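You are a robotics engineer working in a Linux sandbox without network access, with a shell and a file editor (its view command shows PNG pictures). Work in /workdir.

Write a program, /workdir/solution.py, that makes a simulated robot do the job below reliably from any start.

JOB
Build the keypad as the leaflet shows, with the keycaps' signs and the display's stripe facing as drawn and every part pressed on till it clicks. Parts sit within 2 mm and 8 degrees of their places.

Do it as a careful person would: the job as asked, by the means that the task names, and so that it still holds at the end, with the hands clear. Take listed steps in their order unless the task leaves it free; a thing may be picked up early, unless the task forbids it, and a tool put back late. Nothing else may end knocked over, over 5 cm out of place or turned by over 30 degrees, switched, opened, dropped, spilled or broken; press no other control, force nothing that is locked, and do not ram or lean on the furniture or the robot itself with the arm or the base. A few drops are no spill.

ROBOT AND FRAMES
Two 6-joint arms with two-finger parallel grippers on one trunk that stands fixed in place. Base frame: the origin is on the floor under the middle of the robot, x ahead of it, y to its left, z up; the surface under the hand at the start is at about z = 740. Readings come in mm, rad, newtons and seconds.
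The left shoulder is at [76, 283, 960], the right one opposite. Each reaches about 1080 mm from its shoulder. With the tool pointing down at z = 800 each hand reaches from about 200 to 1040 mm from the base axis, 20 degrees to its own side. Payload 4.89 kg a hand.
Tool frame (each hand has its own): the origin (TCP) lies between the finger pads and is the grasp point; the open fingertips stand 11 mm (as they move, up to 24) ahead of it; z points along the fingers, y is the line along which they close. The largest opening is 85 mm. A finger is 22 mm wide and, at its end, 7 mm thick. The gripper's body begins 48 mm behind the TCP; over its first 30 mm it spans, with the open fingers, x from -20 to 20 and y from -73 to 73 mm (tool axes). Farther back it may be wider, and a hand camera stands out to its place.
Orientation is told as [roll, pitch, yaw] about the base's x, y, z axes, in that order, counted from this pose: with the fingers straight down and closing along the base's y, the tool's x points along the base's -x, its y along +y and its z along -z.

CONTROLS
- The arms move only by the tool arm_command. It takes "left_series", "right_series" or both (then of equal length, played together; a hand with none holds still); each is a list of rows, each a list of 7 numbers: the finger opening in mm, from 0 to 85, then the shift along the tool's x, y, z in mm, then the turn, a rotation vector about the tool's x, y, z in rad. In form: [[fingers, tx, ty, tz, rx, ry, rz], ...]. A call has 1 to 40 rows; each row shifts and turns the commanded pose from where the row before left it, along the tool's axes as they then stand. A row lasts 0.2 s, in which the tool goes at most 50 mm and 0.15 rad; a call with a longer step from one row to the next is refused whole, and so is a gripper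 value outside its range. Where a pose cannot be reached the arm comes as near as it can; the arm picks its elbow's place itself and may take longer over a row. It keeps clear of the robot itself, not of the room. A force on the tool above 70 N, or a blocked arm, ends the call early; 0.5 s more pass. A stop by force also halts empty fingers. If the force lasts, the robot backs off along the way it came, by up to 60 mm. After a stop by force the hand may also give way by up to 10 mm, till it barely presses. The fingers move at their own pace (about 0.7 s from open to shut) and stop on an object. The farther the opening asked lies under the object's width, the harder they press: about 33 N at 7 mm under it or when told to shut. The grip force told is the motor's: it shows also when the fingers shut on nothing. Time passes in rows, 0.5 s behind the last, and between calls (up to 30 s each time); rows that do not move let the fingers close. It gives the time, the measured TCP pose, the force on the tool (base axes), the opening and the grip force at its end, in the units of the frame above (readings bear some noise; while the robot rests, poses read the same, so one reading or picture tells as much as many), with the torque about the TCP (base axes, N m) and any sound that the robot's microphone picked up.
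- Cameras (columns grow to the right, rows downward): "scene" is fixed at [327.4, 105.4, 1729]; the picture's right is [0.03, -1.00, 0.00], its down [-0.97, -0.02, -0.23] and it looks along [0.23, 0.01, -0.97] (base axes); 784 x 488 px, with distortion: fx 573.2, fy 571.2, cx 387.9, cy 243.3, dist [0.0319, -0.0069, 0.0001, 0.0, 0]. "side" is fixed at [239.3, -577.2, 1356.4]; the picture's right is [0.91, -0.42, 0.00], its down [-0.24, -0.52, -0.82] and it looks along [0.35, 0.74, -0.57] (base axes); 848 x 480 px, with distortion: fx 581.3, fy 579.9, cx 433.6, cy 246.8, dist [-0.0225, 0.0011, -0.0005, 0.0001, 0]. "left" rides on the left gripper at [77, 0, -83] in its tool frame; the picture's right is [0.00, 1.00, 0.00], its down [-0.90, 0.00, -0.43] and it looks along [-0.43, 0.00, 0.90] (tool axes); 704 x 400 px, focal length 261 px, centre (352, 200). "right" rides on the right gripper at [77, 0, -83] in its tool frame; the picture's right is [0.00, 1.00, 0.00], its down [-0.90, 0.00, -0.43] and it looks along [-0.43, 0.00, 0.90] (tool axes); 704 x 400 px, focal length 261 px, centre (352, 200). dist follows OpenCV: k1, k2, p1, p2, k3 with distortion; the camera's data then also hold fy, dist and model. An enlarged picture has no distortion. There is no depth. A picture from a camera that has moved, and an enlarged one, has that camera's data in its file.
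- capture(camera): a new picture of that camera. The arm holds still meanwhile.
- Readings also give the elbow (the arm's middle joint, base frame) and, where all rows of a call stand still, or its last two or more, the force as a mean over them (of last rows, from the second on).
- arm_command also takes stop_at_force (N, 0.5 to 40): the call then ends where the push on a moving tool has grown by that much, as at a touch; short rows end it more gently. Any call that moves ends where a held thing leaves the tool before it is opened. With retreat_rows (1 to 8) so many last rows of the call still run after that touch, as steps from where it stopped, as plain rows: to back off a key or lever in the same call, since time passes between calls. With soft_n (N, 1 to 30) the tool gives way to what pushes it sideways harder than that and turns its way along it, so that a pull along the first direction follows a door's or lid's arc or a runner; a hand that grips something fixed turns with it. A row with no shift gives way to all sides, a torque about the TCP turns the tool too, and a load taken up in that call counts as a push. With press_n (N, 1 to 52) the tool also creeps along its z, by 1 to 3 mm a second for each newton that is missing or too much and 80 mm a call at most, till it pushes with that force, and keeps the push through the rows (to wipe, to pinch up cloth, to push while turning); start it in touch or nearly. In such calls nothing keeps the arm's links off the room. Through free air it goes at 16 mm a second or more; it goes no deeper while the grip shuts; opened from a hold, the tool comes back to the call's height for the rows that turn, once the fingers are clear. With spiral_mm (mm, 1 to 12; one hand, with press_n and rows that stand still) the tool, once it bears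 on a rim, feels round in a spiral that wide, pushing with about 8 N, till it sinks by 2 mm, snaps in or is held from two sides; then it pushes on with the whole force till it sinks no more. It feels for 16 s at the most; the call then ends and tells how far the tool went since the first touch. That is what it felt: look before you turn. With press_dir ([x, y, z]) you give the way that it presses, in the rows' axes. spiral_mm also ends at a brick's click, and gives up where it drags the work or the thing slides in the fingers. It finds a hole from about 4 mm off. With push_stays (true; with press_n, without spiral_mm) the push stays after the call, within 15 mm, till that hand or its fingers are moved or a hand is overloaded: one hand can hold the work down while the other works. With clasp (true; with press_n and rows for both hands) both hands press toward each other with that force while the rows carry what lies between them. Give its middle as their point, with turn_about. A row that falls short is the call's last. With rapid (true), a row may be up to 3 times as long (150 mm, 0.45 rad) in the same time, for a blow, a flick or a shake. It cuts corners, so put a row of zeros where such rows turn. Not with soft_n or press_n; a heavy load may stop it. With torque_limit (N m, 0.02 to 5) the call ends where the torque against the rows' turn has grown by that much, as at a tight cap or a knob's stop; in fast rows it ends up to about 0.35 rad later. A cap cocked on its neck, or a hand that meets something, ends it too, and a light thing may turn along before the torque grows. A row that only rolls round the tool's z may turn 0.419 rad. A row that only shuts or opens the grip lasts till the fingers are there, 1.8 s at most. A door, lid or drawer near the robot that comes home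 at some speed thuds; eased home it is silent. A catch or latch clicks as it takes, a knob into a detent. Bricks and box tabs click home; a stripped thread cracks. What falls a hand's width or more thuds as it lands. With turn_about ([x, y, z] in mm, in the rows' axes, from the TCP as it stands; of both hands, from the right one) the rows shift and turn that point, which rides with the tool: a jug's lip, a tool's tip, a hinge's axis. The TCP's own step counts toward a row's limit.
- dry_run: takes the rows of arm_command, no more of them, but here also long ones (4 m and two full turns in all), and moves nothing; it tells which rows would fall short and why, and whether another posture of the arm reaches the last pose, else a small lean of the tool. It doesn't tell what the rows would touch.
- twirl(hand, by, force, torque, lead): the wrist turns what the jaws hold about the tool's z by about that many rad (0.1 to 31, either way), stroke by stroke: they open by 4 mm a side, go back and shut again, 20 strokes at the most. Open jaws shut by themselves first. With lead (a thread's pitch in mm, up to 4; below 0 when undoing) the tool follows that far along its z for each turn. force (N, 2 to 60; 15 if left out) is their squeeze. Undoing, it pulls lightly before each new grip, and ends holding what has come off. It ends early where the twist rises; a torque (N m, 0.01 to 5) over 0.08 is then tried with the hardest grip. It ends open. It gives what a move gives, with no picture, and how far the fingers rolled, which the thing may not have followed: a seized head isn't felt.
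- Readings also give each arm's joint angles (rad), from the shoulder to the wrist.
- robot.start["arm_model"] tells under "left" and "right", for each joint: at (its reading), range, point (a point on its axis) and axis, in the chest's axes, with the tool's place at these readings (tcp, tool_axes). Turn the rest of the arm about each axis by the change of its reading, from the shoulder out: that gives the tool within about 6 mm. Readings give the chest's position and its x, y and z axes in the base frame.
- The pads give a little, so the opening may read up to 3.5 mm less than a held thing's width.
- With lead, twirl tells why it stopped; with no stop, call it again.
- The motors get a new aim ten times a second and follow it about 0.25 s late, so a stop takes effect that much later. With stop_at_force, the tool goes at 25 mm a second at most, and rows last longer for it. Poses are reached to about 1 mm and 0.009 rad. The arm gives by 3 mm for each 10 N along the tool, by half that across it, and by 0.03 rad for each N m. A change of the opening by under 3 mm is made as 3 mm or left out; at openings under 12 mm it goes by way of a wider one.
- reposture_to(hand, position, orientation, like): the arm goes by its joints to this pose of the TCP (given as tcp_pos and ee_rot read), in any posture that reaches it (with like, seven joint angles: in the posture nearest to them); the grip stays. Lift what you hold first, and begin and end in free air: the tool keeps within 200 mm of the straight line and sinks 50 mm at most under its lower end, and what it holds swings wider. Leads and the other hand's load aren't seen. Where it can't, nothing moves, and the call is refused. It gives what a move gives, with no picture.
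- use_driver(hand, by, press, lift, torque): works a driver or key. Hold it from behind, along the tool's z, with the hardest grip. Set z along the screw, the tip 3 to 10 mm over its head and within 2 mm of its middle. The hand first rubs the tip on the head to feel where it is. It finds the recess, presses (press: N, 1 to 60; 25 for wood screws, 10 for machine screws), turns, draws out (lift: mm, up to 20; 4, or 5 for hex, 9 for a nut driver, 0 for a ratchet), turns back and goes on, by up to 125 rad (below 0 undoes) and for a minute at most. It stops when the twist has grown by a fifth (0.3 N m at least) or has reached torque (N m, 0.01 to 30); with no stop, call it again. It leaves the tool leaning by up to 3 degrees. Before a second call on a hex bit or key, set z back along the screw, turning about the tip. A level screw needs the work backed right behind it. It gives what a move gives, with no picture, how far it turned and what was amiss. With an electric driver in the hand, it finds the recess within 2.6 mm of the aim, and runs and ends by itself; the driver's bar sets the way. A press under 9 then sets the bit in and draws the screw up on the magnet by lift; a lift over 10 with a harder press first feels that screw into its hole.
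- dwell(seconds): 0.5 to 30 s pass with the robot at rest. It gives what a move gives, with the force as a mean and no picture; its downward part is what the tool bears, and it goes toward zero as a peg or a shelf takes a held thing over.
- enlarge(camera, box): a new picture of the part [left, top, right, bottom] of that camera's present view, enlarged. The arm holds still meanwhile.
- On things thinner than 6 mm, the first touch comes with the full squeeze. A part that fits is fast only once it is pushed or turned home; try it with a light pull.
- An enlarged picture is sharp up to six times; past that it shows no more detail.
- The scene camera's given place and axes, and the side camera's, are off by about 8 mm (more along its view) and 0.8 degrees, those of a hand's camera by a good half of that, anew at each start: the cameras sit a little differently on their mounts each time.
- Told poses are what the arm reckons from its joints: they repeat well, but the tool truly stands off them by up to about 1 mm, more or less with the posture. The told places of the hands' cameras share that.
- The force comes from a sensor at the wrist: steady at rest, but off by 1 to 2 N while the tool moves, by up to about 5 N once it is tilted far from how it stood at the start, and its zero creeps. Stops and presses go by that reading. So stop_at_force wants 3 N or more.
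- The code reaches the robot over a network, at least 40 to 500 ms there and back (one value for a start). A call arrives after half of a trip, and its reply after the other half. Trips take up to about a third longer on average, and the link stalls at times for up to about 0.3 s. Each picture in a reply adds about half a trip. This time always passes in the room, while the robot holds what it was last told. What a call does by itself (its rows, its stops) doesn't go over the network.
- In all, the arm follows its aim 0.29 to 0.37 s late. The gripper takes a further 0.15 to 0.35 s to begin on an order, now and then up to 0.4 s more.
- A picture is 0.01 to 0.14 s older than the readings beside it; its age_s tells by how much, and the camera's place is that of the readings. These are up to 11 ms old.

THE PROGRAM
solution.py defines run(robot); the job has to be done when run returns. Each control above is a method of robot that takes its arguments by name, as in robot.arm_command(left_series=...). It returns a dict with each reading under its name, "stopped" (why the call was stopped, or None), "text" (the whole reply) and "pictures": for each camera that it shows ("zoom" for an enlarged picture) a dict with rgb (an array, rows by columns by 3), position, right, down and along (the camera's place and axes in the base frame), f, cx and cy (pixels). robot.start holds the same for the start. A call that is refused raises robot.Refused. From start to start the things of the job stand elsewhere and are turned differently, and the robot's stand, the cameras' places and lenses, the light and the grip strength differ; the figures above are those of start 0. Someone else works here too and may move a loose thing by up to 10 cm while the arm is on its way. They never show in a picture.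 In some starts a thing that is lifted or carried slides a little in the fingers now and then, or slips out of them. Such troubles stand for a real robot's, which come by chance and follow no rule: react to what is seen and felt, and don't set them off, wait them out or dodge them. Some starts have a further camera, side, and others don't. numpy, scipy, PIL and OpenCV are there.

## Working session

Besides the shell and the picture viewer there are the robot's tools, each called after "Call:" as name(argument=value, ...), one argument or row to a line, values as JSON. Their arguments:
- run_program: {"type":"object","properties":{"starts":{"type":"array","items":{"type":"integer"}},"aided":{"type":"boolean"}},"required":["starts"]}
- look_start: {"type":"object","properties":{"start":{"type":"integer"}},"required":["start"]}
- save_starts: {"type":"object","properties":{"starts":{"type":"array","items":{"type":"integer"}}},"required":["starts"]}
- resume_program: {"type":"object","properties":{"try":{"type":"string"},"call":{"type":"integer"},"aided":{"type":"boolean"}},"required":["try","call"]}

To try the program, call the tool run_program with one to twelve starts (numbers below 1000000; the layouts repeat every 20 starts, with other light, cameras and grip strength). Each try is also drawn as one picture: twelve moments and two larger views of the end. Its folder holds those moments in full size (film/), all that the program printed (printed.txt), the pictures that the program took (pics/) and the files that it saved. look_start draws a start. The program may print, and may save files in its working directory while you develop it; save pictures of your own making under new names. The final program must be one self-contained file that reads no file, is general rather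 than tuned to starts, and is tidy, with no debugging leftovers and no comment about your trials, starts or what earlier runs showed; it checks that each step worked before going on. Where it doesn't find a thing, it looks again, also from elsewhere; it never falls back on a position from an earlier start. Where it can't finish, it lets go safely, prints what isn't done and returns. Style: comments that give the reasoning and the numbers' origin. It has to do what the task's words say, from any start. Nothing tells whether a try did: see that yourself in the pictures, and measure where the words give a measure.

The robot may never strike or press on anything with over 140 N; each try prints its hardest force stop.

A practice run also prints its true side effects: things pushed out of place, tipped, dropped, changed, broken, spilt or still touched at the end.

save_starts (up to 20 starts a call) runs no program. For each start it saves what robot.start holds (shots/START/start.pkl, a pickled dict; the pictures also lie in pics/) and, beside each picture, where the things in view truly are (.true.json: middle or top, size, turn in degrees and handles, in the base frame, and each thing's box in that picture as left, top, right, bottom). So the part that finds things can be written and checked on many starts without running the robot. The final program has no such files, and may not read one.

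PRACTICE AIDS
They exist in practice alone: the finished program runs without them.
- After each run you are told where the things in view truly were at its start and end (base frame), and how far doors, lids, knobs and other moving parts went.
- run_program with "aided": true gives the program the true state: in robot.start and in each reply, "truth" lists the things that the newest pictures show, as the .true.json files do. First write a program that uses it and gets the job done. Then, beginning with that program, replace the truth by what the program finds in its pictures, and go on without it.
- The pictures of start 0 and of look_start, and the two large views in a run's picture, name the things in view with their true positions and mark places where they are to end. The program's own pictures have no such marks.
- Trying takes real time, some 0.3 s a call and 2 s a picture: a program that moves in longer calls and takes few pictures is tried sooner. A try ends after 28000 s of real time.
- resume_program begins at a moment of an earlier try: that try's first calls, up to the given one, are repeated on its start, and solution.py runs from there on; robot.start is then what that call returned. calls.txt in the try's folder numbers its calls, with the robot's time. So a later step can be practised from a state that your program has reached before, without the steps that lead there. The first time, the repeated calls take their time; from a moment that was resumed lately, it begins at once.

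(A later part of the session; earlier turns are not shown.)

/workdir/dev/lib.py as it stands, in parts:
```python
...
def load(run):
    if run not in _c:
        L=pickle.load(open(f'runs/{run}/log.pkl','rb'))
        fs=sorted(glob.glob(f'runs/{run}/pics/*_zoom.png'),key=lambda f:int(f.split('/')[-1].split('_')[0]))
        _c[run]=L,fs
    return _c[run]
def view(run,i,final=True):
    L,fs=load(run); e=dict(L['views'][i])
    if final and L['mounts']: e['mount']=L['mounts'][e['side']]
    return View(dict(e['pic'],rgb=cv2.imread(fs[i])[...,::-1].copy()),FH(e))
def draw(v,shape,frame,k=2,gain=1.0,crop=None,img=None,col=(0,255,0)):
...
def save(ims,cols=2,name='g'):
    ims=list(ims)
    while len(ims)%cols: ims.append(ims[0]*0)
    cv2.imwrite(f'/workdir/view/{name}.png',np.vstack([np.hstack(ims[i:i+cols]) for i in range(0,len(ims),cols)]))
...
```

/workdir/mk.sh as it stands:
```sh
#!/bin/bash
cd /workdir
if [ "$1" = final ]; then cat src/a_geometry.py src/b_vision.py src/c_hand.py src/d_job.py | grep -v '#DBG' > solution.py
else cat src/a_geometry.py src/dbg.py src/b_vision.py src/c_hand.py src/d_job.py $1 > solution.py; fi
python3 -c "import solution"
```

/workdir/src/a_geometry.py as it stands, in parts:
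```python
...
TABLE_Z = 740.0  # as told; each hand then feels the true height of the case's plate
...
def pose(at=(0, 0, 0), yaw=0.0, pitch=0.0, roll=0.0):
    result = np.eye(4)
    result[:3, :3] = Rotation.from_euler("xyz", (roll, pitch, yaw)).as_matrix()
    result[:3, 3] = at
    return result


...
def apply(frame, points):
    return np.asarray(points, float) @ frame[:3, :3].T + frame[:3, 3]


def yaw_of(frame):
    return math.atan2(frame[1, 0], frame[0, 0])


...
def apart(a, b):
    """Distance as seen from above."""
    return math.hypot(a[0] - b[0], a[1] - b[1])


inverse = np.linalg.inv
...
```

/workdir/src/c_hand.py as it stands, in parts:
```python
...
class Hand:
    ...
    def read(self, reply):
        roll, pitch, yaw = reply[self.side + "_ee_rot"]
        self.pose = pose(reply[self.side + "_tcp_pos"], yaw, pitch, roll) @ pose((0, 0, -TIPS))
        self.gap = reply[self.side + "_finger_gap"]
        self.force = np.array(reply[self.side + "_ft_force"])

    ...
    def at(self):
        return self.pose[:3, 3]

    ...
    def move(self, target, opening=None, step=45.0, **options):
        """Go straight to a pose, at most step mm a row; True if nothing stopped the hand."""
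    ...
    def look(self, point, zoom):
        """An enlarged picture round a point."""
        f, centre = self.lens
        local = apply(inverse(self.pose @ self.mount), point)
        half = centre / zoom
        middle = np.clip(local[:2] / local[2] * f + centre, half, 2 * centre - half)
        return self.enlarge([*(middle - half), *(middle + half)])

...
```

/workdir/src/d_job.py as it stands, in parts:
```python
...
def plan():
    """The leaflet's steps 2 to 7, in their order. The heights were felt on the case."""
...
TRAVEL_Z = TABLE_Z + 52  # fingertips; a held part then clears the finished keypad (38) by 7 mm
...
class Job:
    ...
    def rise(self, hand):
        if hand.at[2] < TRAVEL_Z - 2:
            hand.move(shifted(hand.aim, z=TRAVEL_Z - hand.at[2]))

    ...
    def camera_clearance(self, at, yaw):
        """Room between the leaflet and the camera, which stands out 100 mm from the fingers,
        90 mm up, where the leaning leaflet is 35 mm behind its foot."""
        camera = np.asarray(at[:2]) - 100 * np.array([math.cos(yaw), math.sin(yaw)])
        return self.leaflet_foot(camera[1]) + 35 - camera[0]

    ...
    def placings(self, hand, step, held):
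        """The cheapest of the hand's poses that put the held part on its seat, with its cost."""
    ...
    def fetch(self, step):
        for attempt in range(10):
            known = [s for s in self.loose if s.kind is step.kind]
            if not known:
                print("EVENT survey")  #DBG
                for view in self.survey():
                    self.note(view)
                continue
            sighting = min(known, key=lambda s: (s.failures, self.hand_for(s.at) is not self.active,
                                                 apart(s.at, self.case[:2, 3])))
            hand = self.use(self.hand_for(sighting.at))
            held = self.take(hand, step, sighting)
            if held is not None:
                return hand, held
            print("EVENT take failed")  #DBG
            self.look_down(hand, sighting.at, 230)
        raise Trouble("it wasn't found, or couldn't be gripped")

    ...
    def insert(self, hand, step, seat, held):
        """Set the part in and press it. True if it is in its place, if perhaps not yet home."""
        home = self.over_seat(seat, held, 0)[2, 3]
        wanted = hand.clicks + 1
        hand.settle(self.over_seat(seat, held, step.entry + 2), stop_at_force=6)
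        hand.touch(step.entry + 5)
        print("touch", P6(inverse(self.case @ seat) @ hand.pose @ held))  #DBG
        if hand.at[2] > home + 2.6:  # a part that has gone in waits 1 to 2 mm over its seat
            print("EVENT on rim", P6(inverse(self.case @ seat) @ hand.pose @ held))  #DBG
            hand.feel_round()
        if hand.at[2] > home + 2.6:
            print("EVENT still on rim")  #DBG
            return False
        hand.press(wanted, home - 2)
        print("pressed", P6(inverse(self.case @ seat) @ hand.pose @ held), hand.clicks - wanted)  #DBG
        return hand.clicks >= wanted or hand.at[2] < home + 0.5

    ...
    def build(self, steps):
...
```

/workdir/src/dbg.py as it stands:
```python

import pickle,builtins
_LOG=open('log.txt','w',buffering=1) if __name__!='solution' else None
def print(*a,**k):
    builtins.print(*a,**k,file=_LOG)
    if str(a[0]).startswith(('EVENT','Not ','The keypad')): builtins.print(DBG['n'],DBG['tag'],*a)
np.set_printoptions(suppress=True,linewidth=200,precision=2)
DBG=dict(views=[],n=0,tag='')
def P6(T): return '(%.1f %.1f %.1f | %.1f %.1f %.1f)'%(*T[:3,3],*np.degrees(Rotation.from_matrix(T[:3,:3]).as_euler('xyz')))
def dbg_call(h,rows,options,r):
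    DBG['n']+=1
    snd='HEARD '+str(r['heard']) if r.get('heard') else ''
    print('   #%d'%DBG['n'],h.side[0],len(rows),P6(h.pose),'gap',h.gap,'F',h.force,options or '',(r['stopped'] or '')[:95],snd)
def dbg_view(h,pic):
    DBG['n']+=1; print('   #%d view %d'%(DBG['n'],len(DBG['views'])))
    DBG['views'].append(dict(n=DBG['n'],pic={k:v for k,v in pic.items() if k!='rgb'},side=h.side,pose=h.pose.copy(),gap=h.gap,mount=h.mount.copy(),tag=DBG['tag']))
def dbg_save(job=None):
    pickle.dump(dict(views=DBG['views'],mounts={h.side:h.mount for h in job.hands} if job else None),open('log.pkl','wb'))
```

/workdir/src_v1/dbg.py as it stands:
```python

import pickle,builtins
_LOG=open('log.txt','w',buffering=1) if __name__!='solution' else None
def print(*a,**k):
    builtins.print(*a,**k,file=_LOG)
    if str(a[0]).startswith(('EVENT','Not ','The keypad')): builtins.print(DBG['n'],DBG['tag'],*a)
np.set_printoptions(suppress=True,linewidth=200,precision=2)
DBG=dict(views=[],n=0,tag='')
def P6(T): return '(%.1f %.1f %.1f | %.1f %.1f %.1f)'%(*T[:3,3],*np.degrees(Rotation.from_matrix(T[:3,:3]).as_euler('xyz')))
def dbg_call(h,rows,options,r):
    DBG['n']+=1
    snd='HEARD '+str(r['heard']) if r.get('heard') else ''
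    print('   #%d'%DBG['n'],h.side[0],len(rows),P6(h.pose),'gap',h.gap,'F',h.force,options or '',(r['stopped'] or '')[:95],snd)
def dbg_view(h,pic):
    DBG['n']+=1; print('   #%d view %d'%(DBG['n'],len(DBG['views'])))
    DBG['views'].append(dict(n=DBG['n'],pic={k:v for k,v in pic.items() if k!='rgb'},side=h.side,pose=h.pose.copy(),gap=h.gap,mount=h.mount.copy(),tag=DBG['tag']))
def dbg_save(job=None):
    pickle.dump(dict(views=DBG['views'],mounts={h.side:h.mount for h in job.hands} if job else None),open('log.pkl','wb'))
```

```bash
cd /workdir; grep -h -B6 -A5 "EVENT lost" runs/017_start{3,4,8}/log.txt | cut -c1-200 | grep -v "^wide\|^first\|^clear"; python3 - <<'EOF'
exec(open('/workdir/dev/lib.py').read())
import re
ims=[]
for run,n in (('017_start3',373),('017_start4',49),('017_start8',399),('017_start8',386)):
    L,fs=load(run); i=[k for k,e in enumerate(L['views']) if e['n']==n][0]; print(i)
    ims.append(draw(view(run,i),None,None,1.1,1.4))
save(ims)
EOF
```

```text
second (600.6 -332.8 739.7 | 0.0 0.0 57.2) 1.0
   #367 r 6 (600.4 -331.9 745.0 | -0.2 -0.1 -32.8) gap 27.6 F [ 0.  -0.2  0.3] {'stop_at_force': 8}  
   #368 r 1 (600.9 -333.3 745.1 | -0.2 -0.1 -32.8) gap 27.6 F [-0.2 -0.6  0.2]   
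   #369 r 1 (600.9 -333.3 745.1 | -0.2 -0.1 -32.8) gap 17.5 F [-0.1  0.1 -0.2]   
   #370 r 2 (600.4 -333.1 791.8 | -0.2 -0.1 -32.8) gap 17.5 F [ 0.  -0.2 -0.8]   
   #371 r 13 (543.1 -69.3 791.5 | -0.3 0.0 70.5) gap 0.0 F [-0.5 -0.7 -0.8]  stopped in row 13 (right hand): the held thing left the tool; the commanded pose is now the mea HEARD thud
EVENT lost [ 600.88 -333.27  745.1 ] [543.11 -69.34 791.5 ] case -48
   #372 r 9 (549.1 -98.8 940.2 | 0.2 -0.2 -0.3) gap 85.0 F [-0.2  0.3 -0.4]   
   #373 view 79
EVENT new []
EVENT survey
   #374 r 8 (430.2 -399.9 1000.2 | 0.3 -0.2 -0.1) gap 85.0 F [ 0.3  0.3 -0.5]   
--
   #42 r 6 (652.9 10.4 745.7 | -0.1 0.0 -5.8) gap 24.8 F [-0.3  0.1 -0.2] {'stop_at_force': 8}  
   #43 r 1 (652.9 10.4 745.8 | -0.1 0.0 -5.8) gap 24.8 F [-0.5  0.2 -0.4]   
   #44 r 1 (652.7 11.9 745.7 | -0.1 0.0 -5.7) gap 24.8 F [-0.3  0.  -0.2]   
   #45 r 1 (652.7 11.9 745.8 | -0.1 0.0 -5.7) gap 14.3 F [-0.3 -0.1 -0.1]   
   #46 r 2 (652.6 11.8 792.0 | -0.1 0.0 -5.8) gap 14.3 F [ 0.3  0.1 -0.6]   
   #47 r 13 (521.4 38.9 791.7 | -0.4 0.1 96.3) gap 0.0 F [ 0.2  0.2 -0.3]  stopped in row 13 (right hand): the held thing left the tool; the commanded pose is now the mea 
EVENT lost [652.7   11.85 745.8 ] [521.37  38.87 791.7 ] case -28
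   #48 r 13 (551.4 32.8 939.9 | -0.0 -0.2 -0.1) gap 85.2 F [-0.3  0.3 -0.6]   
   #49 view 16
EVENT new []
   #50 r 5 (390.4 -22.3 808.4 | 0.1 -0.2 0.0) gap 25.1 F [ 0.   0.7 -0.2]   
   #51 view 17
--
   #379 r 6 (547.8 -109.9 745.1 | -0.1 0.2 163.3) gap 28.5 F [-0.7 -0.4  0. ] {'stop_at_force': 8}  
   #380 r 1 (547.1 -110.9 744.6 | -0.1 0.2 163.3) gap 28.5 F [-0.5  0.1  0. ]   
   #381 r 1 (548.0 -111.6 745.7 | -0.1 0.2 163.3) gap 28.5 F [-0.6  0.  -0.4]   
   #382 r 1 (548.3 -110.6 745.6 | -0.1 0.2 163.3) gap 17.5 F [-0.4  0.  -0.4]   
   #383 r 2 (548.0 -110.8 791.8 | -0.1 0.1 163.3) gap 17.5 F [-0.2  0.1 -0.3]   
   #384 r 23 (617.0 -91.4 792.4 | 0.1 -0.1 93.3) gap 0.0 F [-0.9  0.   0.3]  stopped in row 10 (right hand): the held thing left the tool; the commanded pose is now the mea HEARD thud
EVENT lost [ 548.28 -110.57  745.6 ] [616.95 -91.38 792.4 ] case 15
   #385 r 12 (587.7 -99.5 940.0 | -0.2 0.0 -0.1) gap 85.2 F [ 0.  -0.4 -0.5]   
   #386 view 72
EVENT new [('orange keycap', array([600.93, -94.59]))]
   #387 r 3 (601.1 -94.1 808.2 | 0.1 0.2 -0.0) gap 28.0 F [-0.8 -0.3  0.3]   
   #388 view 73
--
   #392 r 6 (602.1 -93.8 746.3 | 0.2 0.1 18.4) gap 28.0 F [-0.5  0.3 -0.1] {'stop_at_force': 8}  
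   #393 r 1 (602.1 -93.6 745.4 | 0.2 0.1 18.4) gap 28.0 F [-0.5 -0.1 -0.3]   
   #394 r 1 (602.6 -94.9 745.4 | 0.2 0.1 18.4) gap 28.0 F [-0.4  0.  -0.1]   
   #395 r 1 (602.6 -94.8 745.5 | 0.2 0.1 18.4) gap 17.5 F [-0.8 -0.1 -0.1]   
   #396 r 2 (601.7 -95.0 791.5 | 0.2 0.1 18.4) gap 17.5 F [-0.8 -0.4 -0.8]   
   #397 r 16 (716.8 -62.4 792.0 | -0.1 0.0 -96.0) gap 0.0 F [-0.6 -0.1  0. ]  stopped in row 15 (right hand): the held thing left the tool; the commanded pose is now the mea 
EVENT lost [602.65 -94.82 745.5 ] [716.75 -62.39 792.  ] case -24
   #398 r 12 (688.2 -70.2 939.5 | 0.2 -0.2 -0.1) gap 85.2 F [-0.4 -0.1 -0.4]   
   #399 view 75
EVENT new []
EVENT survey
   #400 r 10 (429.6 -399.3 998.9 | 0.4 -0.4 -0.2) gap 85.2 F [-0.3  0.4  0.2]   
79
16
75
72
```

View /workdir/view/g.png

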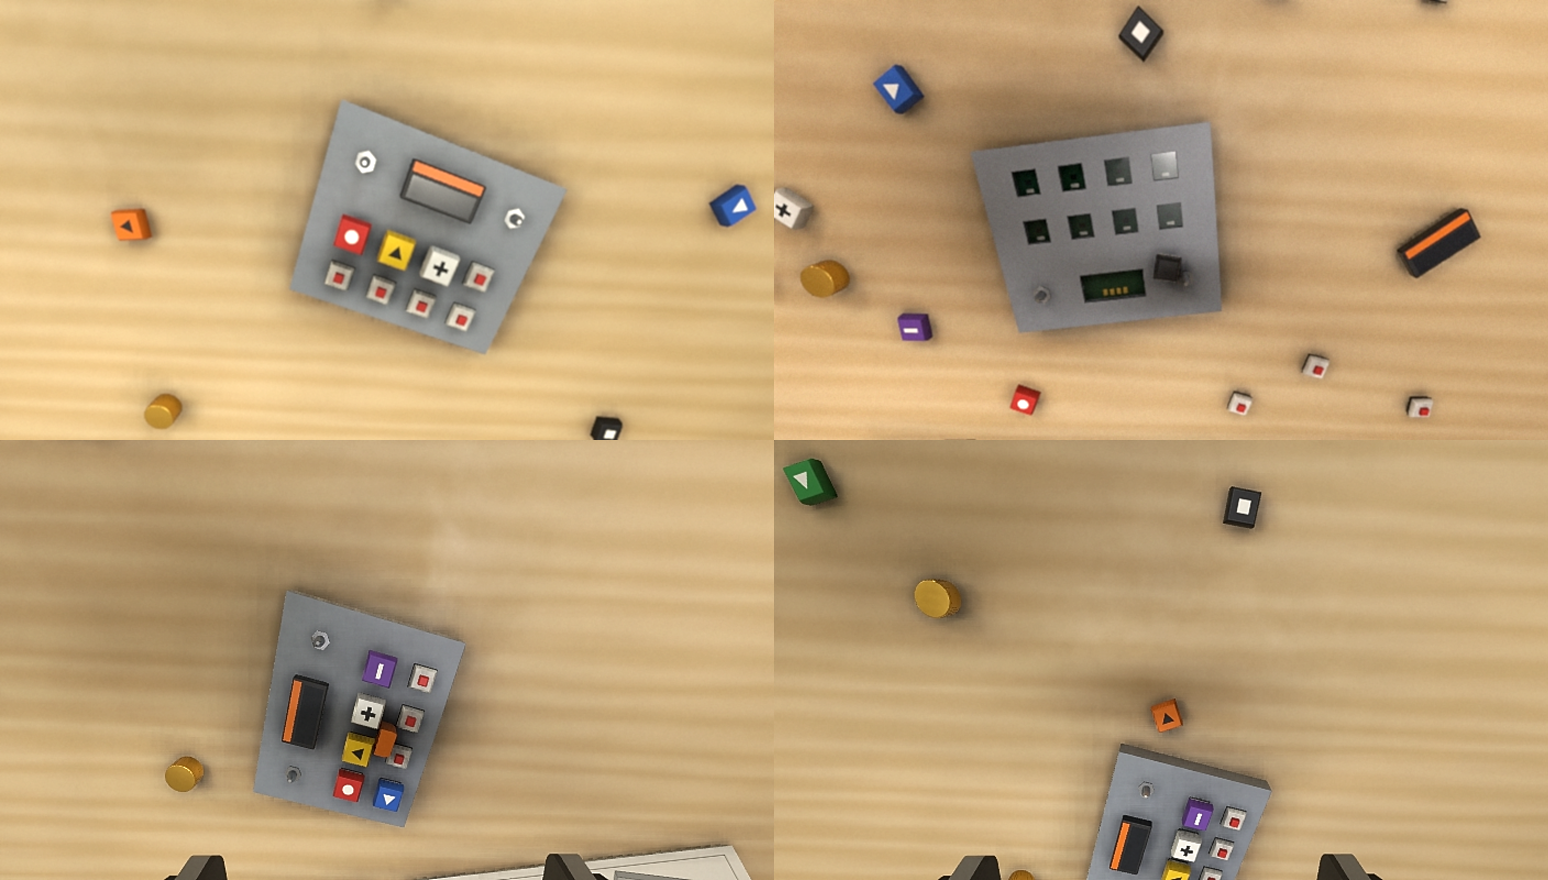

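View /workdir/runs/017_start8/film.png

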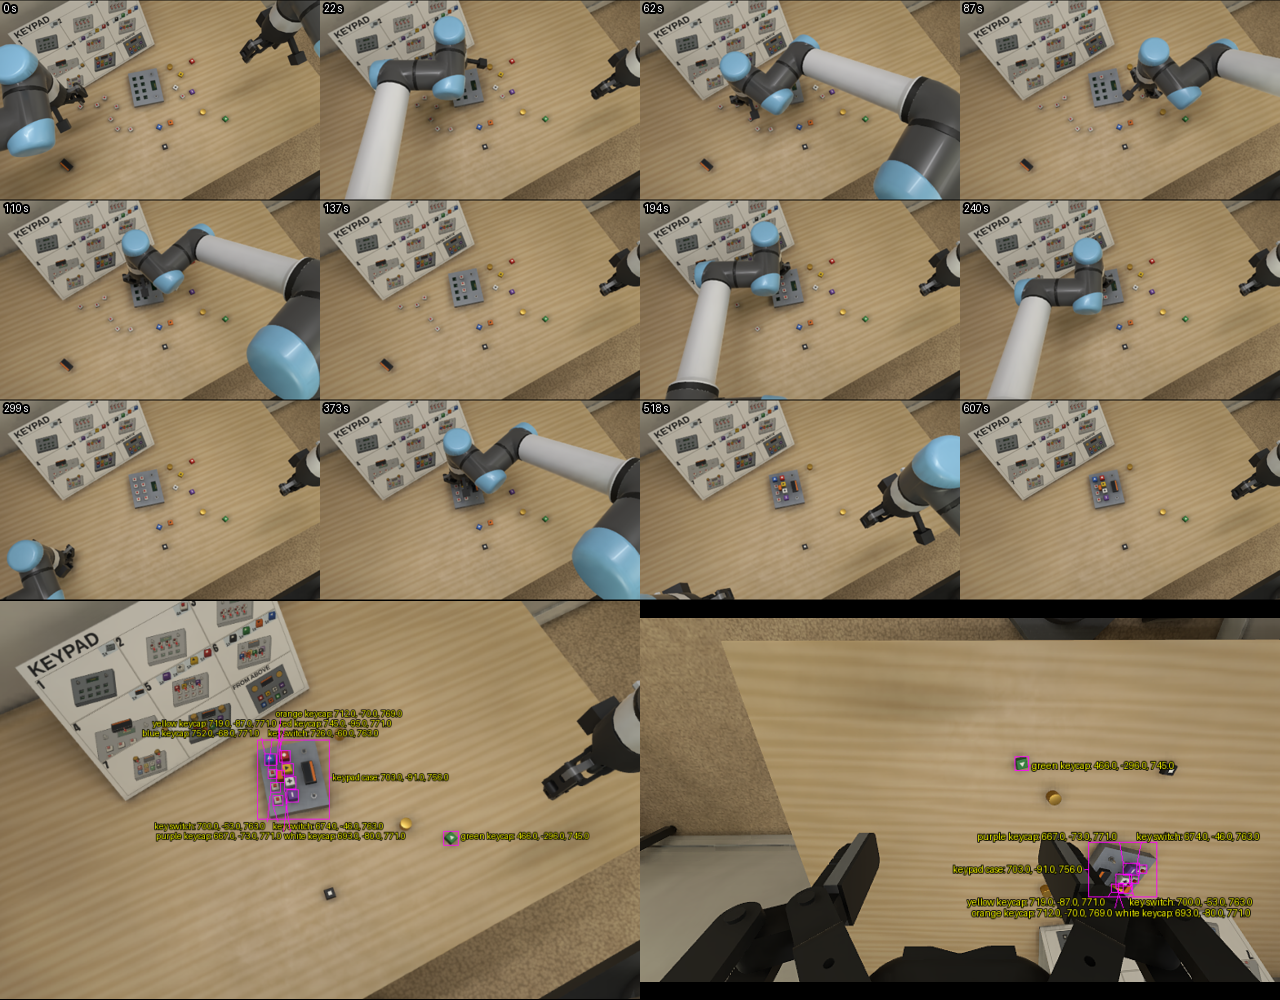

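```bash
cd /workdir && python3 - <<'EOF'
import pickle
s=pickle.load(open('shots/0/start.pkl','rb'))
m=s['arm_model']['right']
print(m if not isinstance(m,dict) else {k:v for k,v in m.items()})
EOF
ls runs/017_start8/film; cat shots/0/pics/*scene.true.json 2>/dev/null | head -c 900
```

```text
{'at': [0.18727, 0.24051, 0.0, 1.56416, 1.80502, 1.5708, 0.18745], 'range': [[-2.96706, 2.96706], [-1.65806, 1.95477], [0.0, 0.0], [0.03491, 2.86234], [-1.15192, 4.76475], [-2.96706, 2.96706], [-3.05433, 3.05433]], 'point': [[60.0, -420.0, 0.0], [34.3, -284.4, 0.0], [34.3, -284.4, 0.0], [158.2, -394.3, 412.8], [532.8, -323.2, 321.9], [509.2, -198.5, 321.9], [607.4, -179.8, 221.9]], 'axis': [[0.0, 0.0, 1.0], [-0.1863, 0.9825, 0.0], [0.0, 0.0, 0.0], [-0.1863, 0.9825, 0.0], [0.1863, -0.9825, 0.0], [-0.9825, -0.1863, -0.0003], [0.0003, 0.0001, -1.0]], 'slides': [False, False, False, False, False, False, False], 'tcp': [607.5, -179.8, 79.9], 'tool_axes': [[-1.0, 0.0, -0.0003], [0.0, 1.0, 0.0001], [0.0003, 0.0001, -1.0]]}
00_0s.png
01_22s.png
02_62s.png
03_87s.png
04_110s.png
05_137s.png
06_194s.png
07_240s.png
08_299s.png
09_373s.png
10_518s.png
11_607s.png
{"time_s": 0.0, "things": [{"name": "keypad case", "centre": [516.0, -12.0, 756.0], "size": [136.0, 112.0, 33.0], "yaw": 179.0, "tilt": 0, "foot_top_z": [740.0, 773.0], "box": [425, 226, 492, 308]}, {"name": "key switch", "centre": [546.0, 353.0, 748.0], "size": [16.0, 16.0, 15.0], "yaw": 155.0, "tilt": 0, "foot_top_z": [740.0, 755.0], "box": [248, 239, 259, 251]}, {"name": "key switch", "centre": [575.0, 97.0, 748.0], "size": [16.0, 16.0, 15.0], "yaw": -66.0, "tilt": 0, "foot_top_z": [740.0, 755.0], "box": [392, 227, 403, 238]}, {"name": "key switch", "centre": [509.0, 254.0, 748.0], "size": [16.0, 16.0, 15.0], "yaw": 119.0, "tilt":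 0, "foot_top_z": [740.0, 755.0], "box": [302, 261, 313, 272]}, {"name": "key switch", "centre": [733.0, 48.0, 748.0], "size": [16.0, 16.0, 15.0], "yaw": -95.0, "tilt": 0, "foot_top_z": [740.0, 755.0], "box": [422, 147, 431, 157]}, {"name": "key switch", "cen
```

```bash
cd /workdir && python3 - <<'EOF'
p='src/dbg.py'; s=open(p).read()
s=s.replace("DBG=dict(views=[],n=0,tag='')","DBG=dict(views=[],n=0,tag='',cases=[],truth=None)")
s=s.replace("    DBG['n']+=1\n    snd","    DBG['n']+=1; DBG['truth']=r.get('truth')\n    snd")
s=s.replace("dict(views=DBG['views'],","dict(views=DBG['views'],cases=DBG['cases'],")
s+='''def dbg_state(job,hand,kind,near,nviews,**more):
    DBG['cases'].append(dict(case=job.case.copy(),done=len(job.done),loose=[(s.kind.name,s.at.copy()) for s in job.loose],leaflet=job.leaflet,kind=kind.name,near=np.array(near),plate_z=hand.plate_z,views=list(range(len(DBG['views'])-nviews,len(DBG['views']))),truth=DBG['truth'],**more))
'''
open(p,'w').write(s)
EOF
cat > src/x_drop.py <<'EOF'

def run(robot):
    job, steps = Job(robot), plan()
    rng = np.random.default_rng(int(robot.start["pictures"]["scene"]["rgb"].sum()) % 100000)
    order = dict(zip((0,1,2,3,4,5,6,7,8,9,10,11), (1,3,5,7,8,9,11,11,14,16,16,17)))
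    k = order[int(rng.integers(12))]
    try:
        job.build(steps[:k])
        step = steps[k]
        DBG["tag"] = step.label
        hand, held = job.fetch(step)
        job.rise(hand)
        spot = apply(job.case, (rng.uniform(-55, 55), rng.uniform(-45, 35), 0))
        yaw = yaw_of(job.case @ job.placings(hand, step, held)[1] @ inverse(held)) + rng.uniform(-.6, .6)
        d = (spot[:2] - hand.at[:2]) / apart(spot, hand.at)
        hand.move(pose((*(spot[:2] - 40 * d), TRAVEL_Z), yaw), step=25)
        hand.holding = False
        hand.move(pose((*(spot[:2] + 25 * d), TRAVEL_Z), yaw), step=16, opening=40)
        near = spot
        for yaw, ahead in ((-2.0, 0), (0, 0), (2.0, 0), (1.57, 70)):
            if job.camera_clearance(near, yaw) < 15: yaw = np.clip(yaw, -1.5, 1.5)
            hand.move(pose((*near[:2], TABLE_Z + 62), yaw) @ pose((ahead, 0, 0)), opening=85)
            hand.look(np.r_[near[:2], TABLE_Z + 25], 1.6)
        dbg_state(job, hand, step.kind, near, 4)
    except (Trouble, Dropped) as trouble:
        print("Not finished:", trouble)
    finally:
        dbg_save(job)
EOF
sed -i 's/for attempt in range(10):\n            known/XX/' src/d_job.py && python3 - <<'EOF'
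p='/workdir/src/d_job.py'; s=open(p).read()
s=s.replace("        for attempt in range(10):\n            known","        for attempt in range(5):\n            known")
s=s.replace('print("EVENT on rim"','print("on rim"')
open(p,'w').write(s)
EOF
./mk.sh src/x_drop.py
```

```text
(no output)
```

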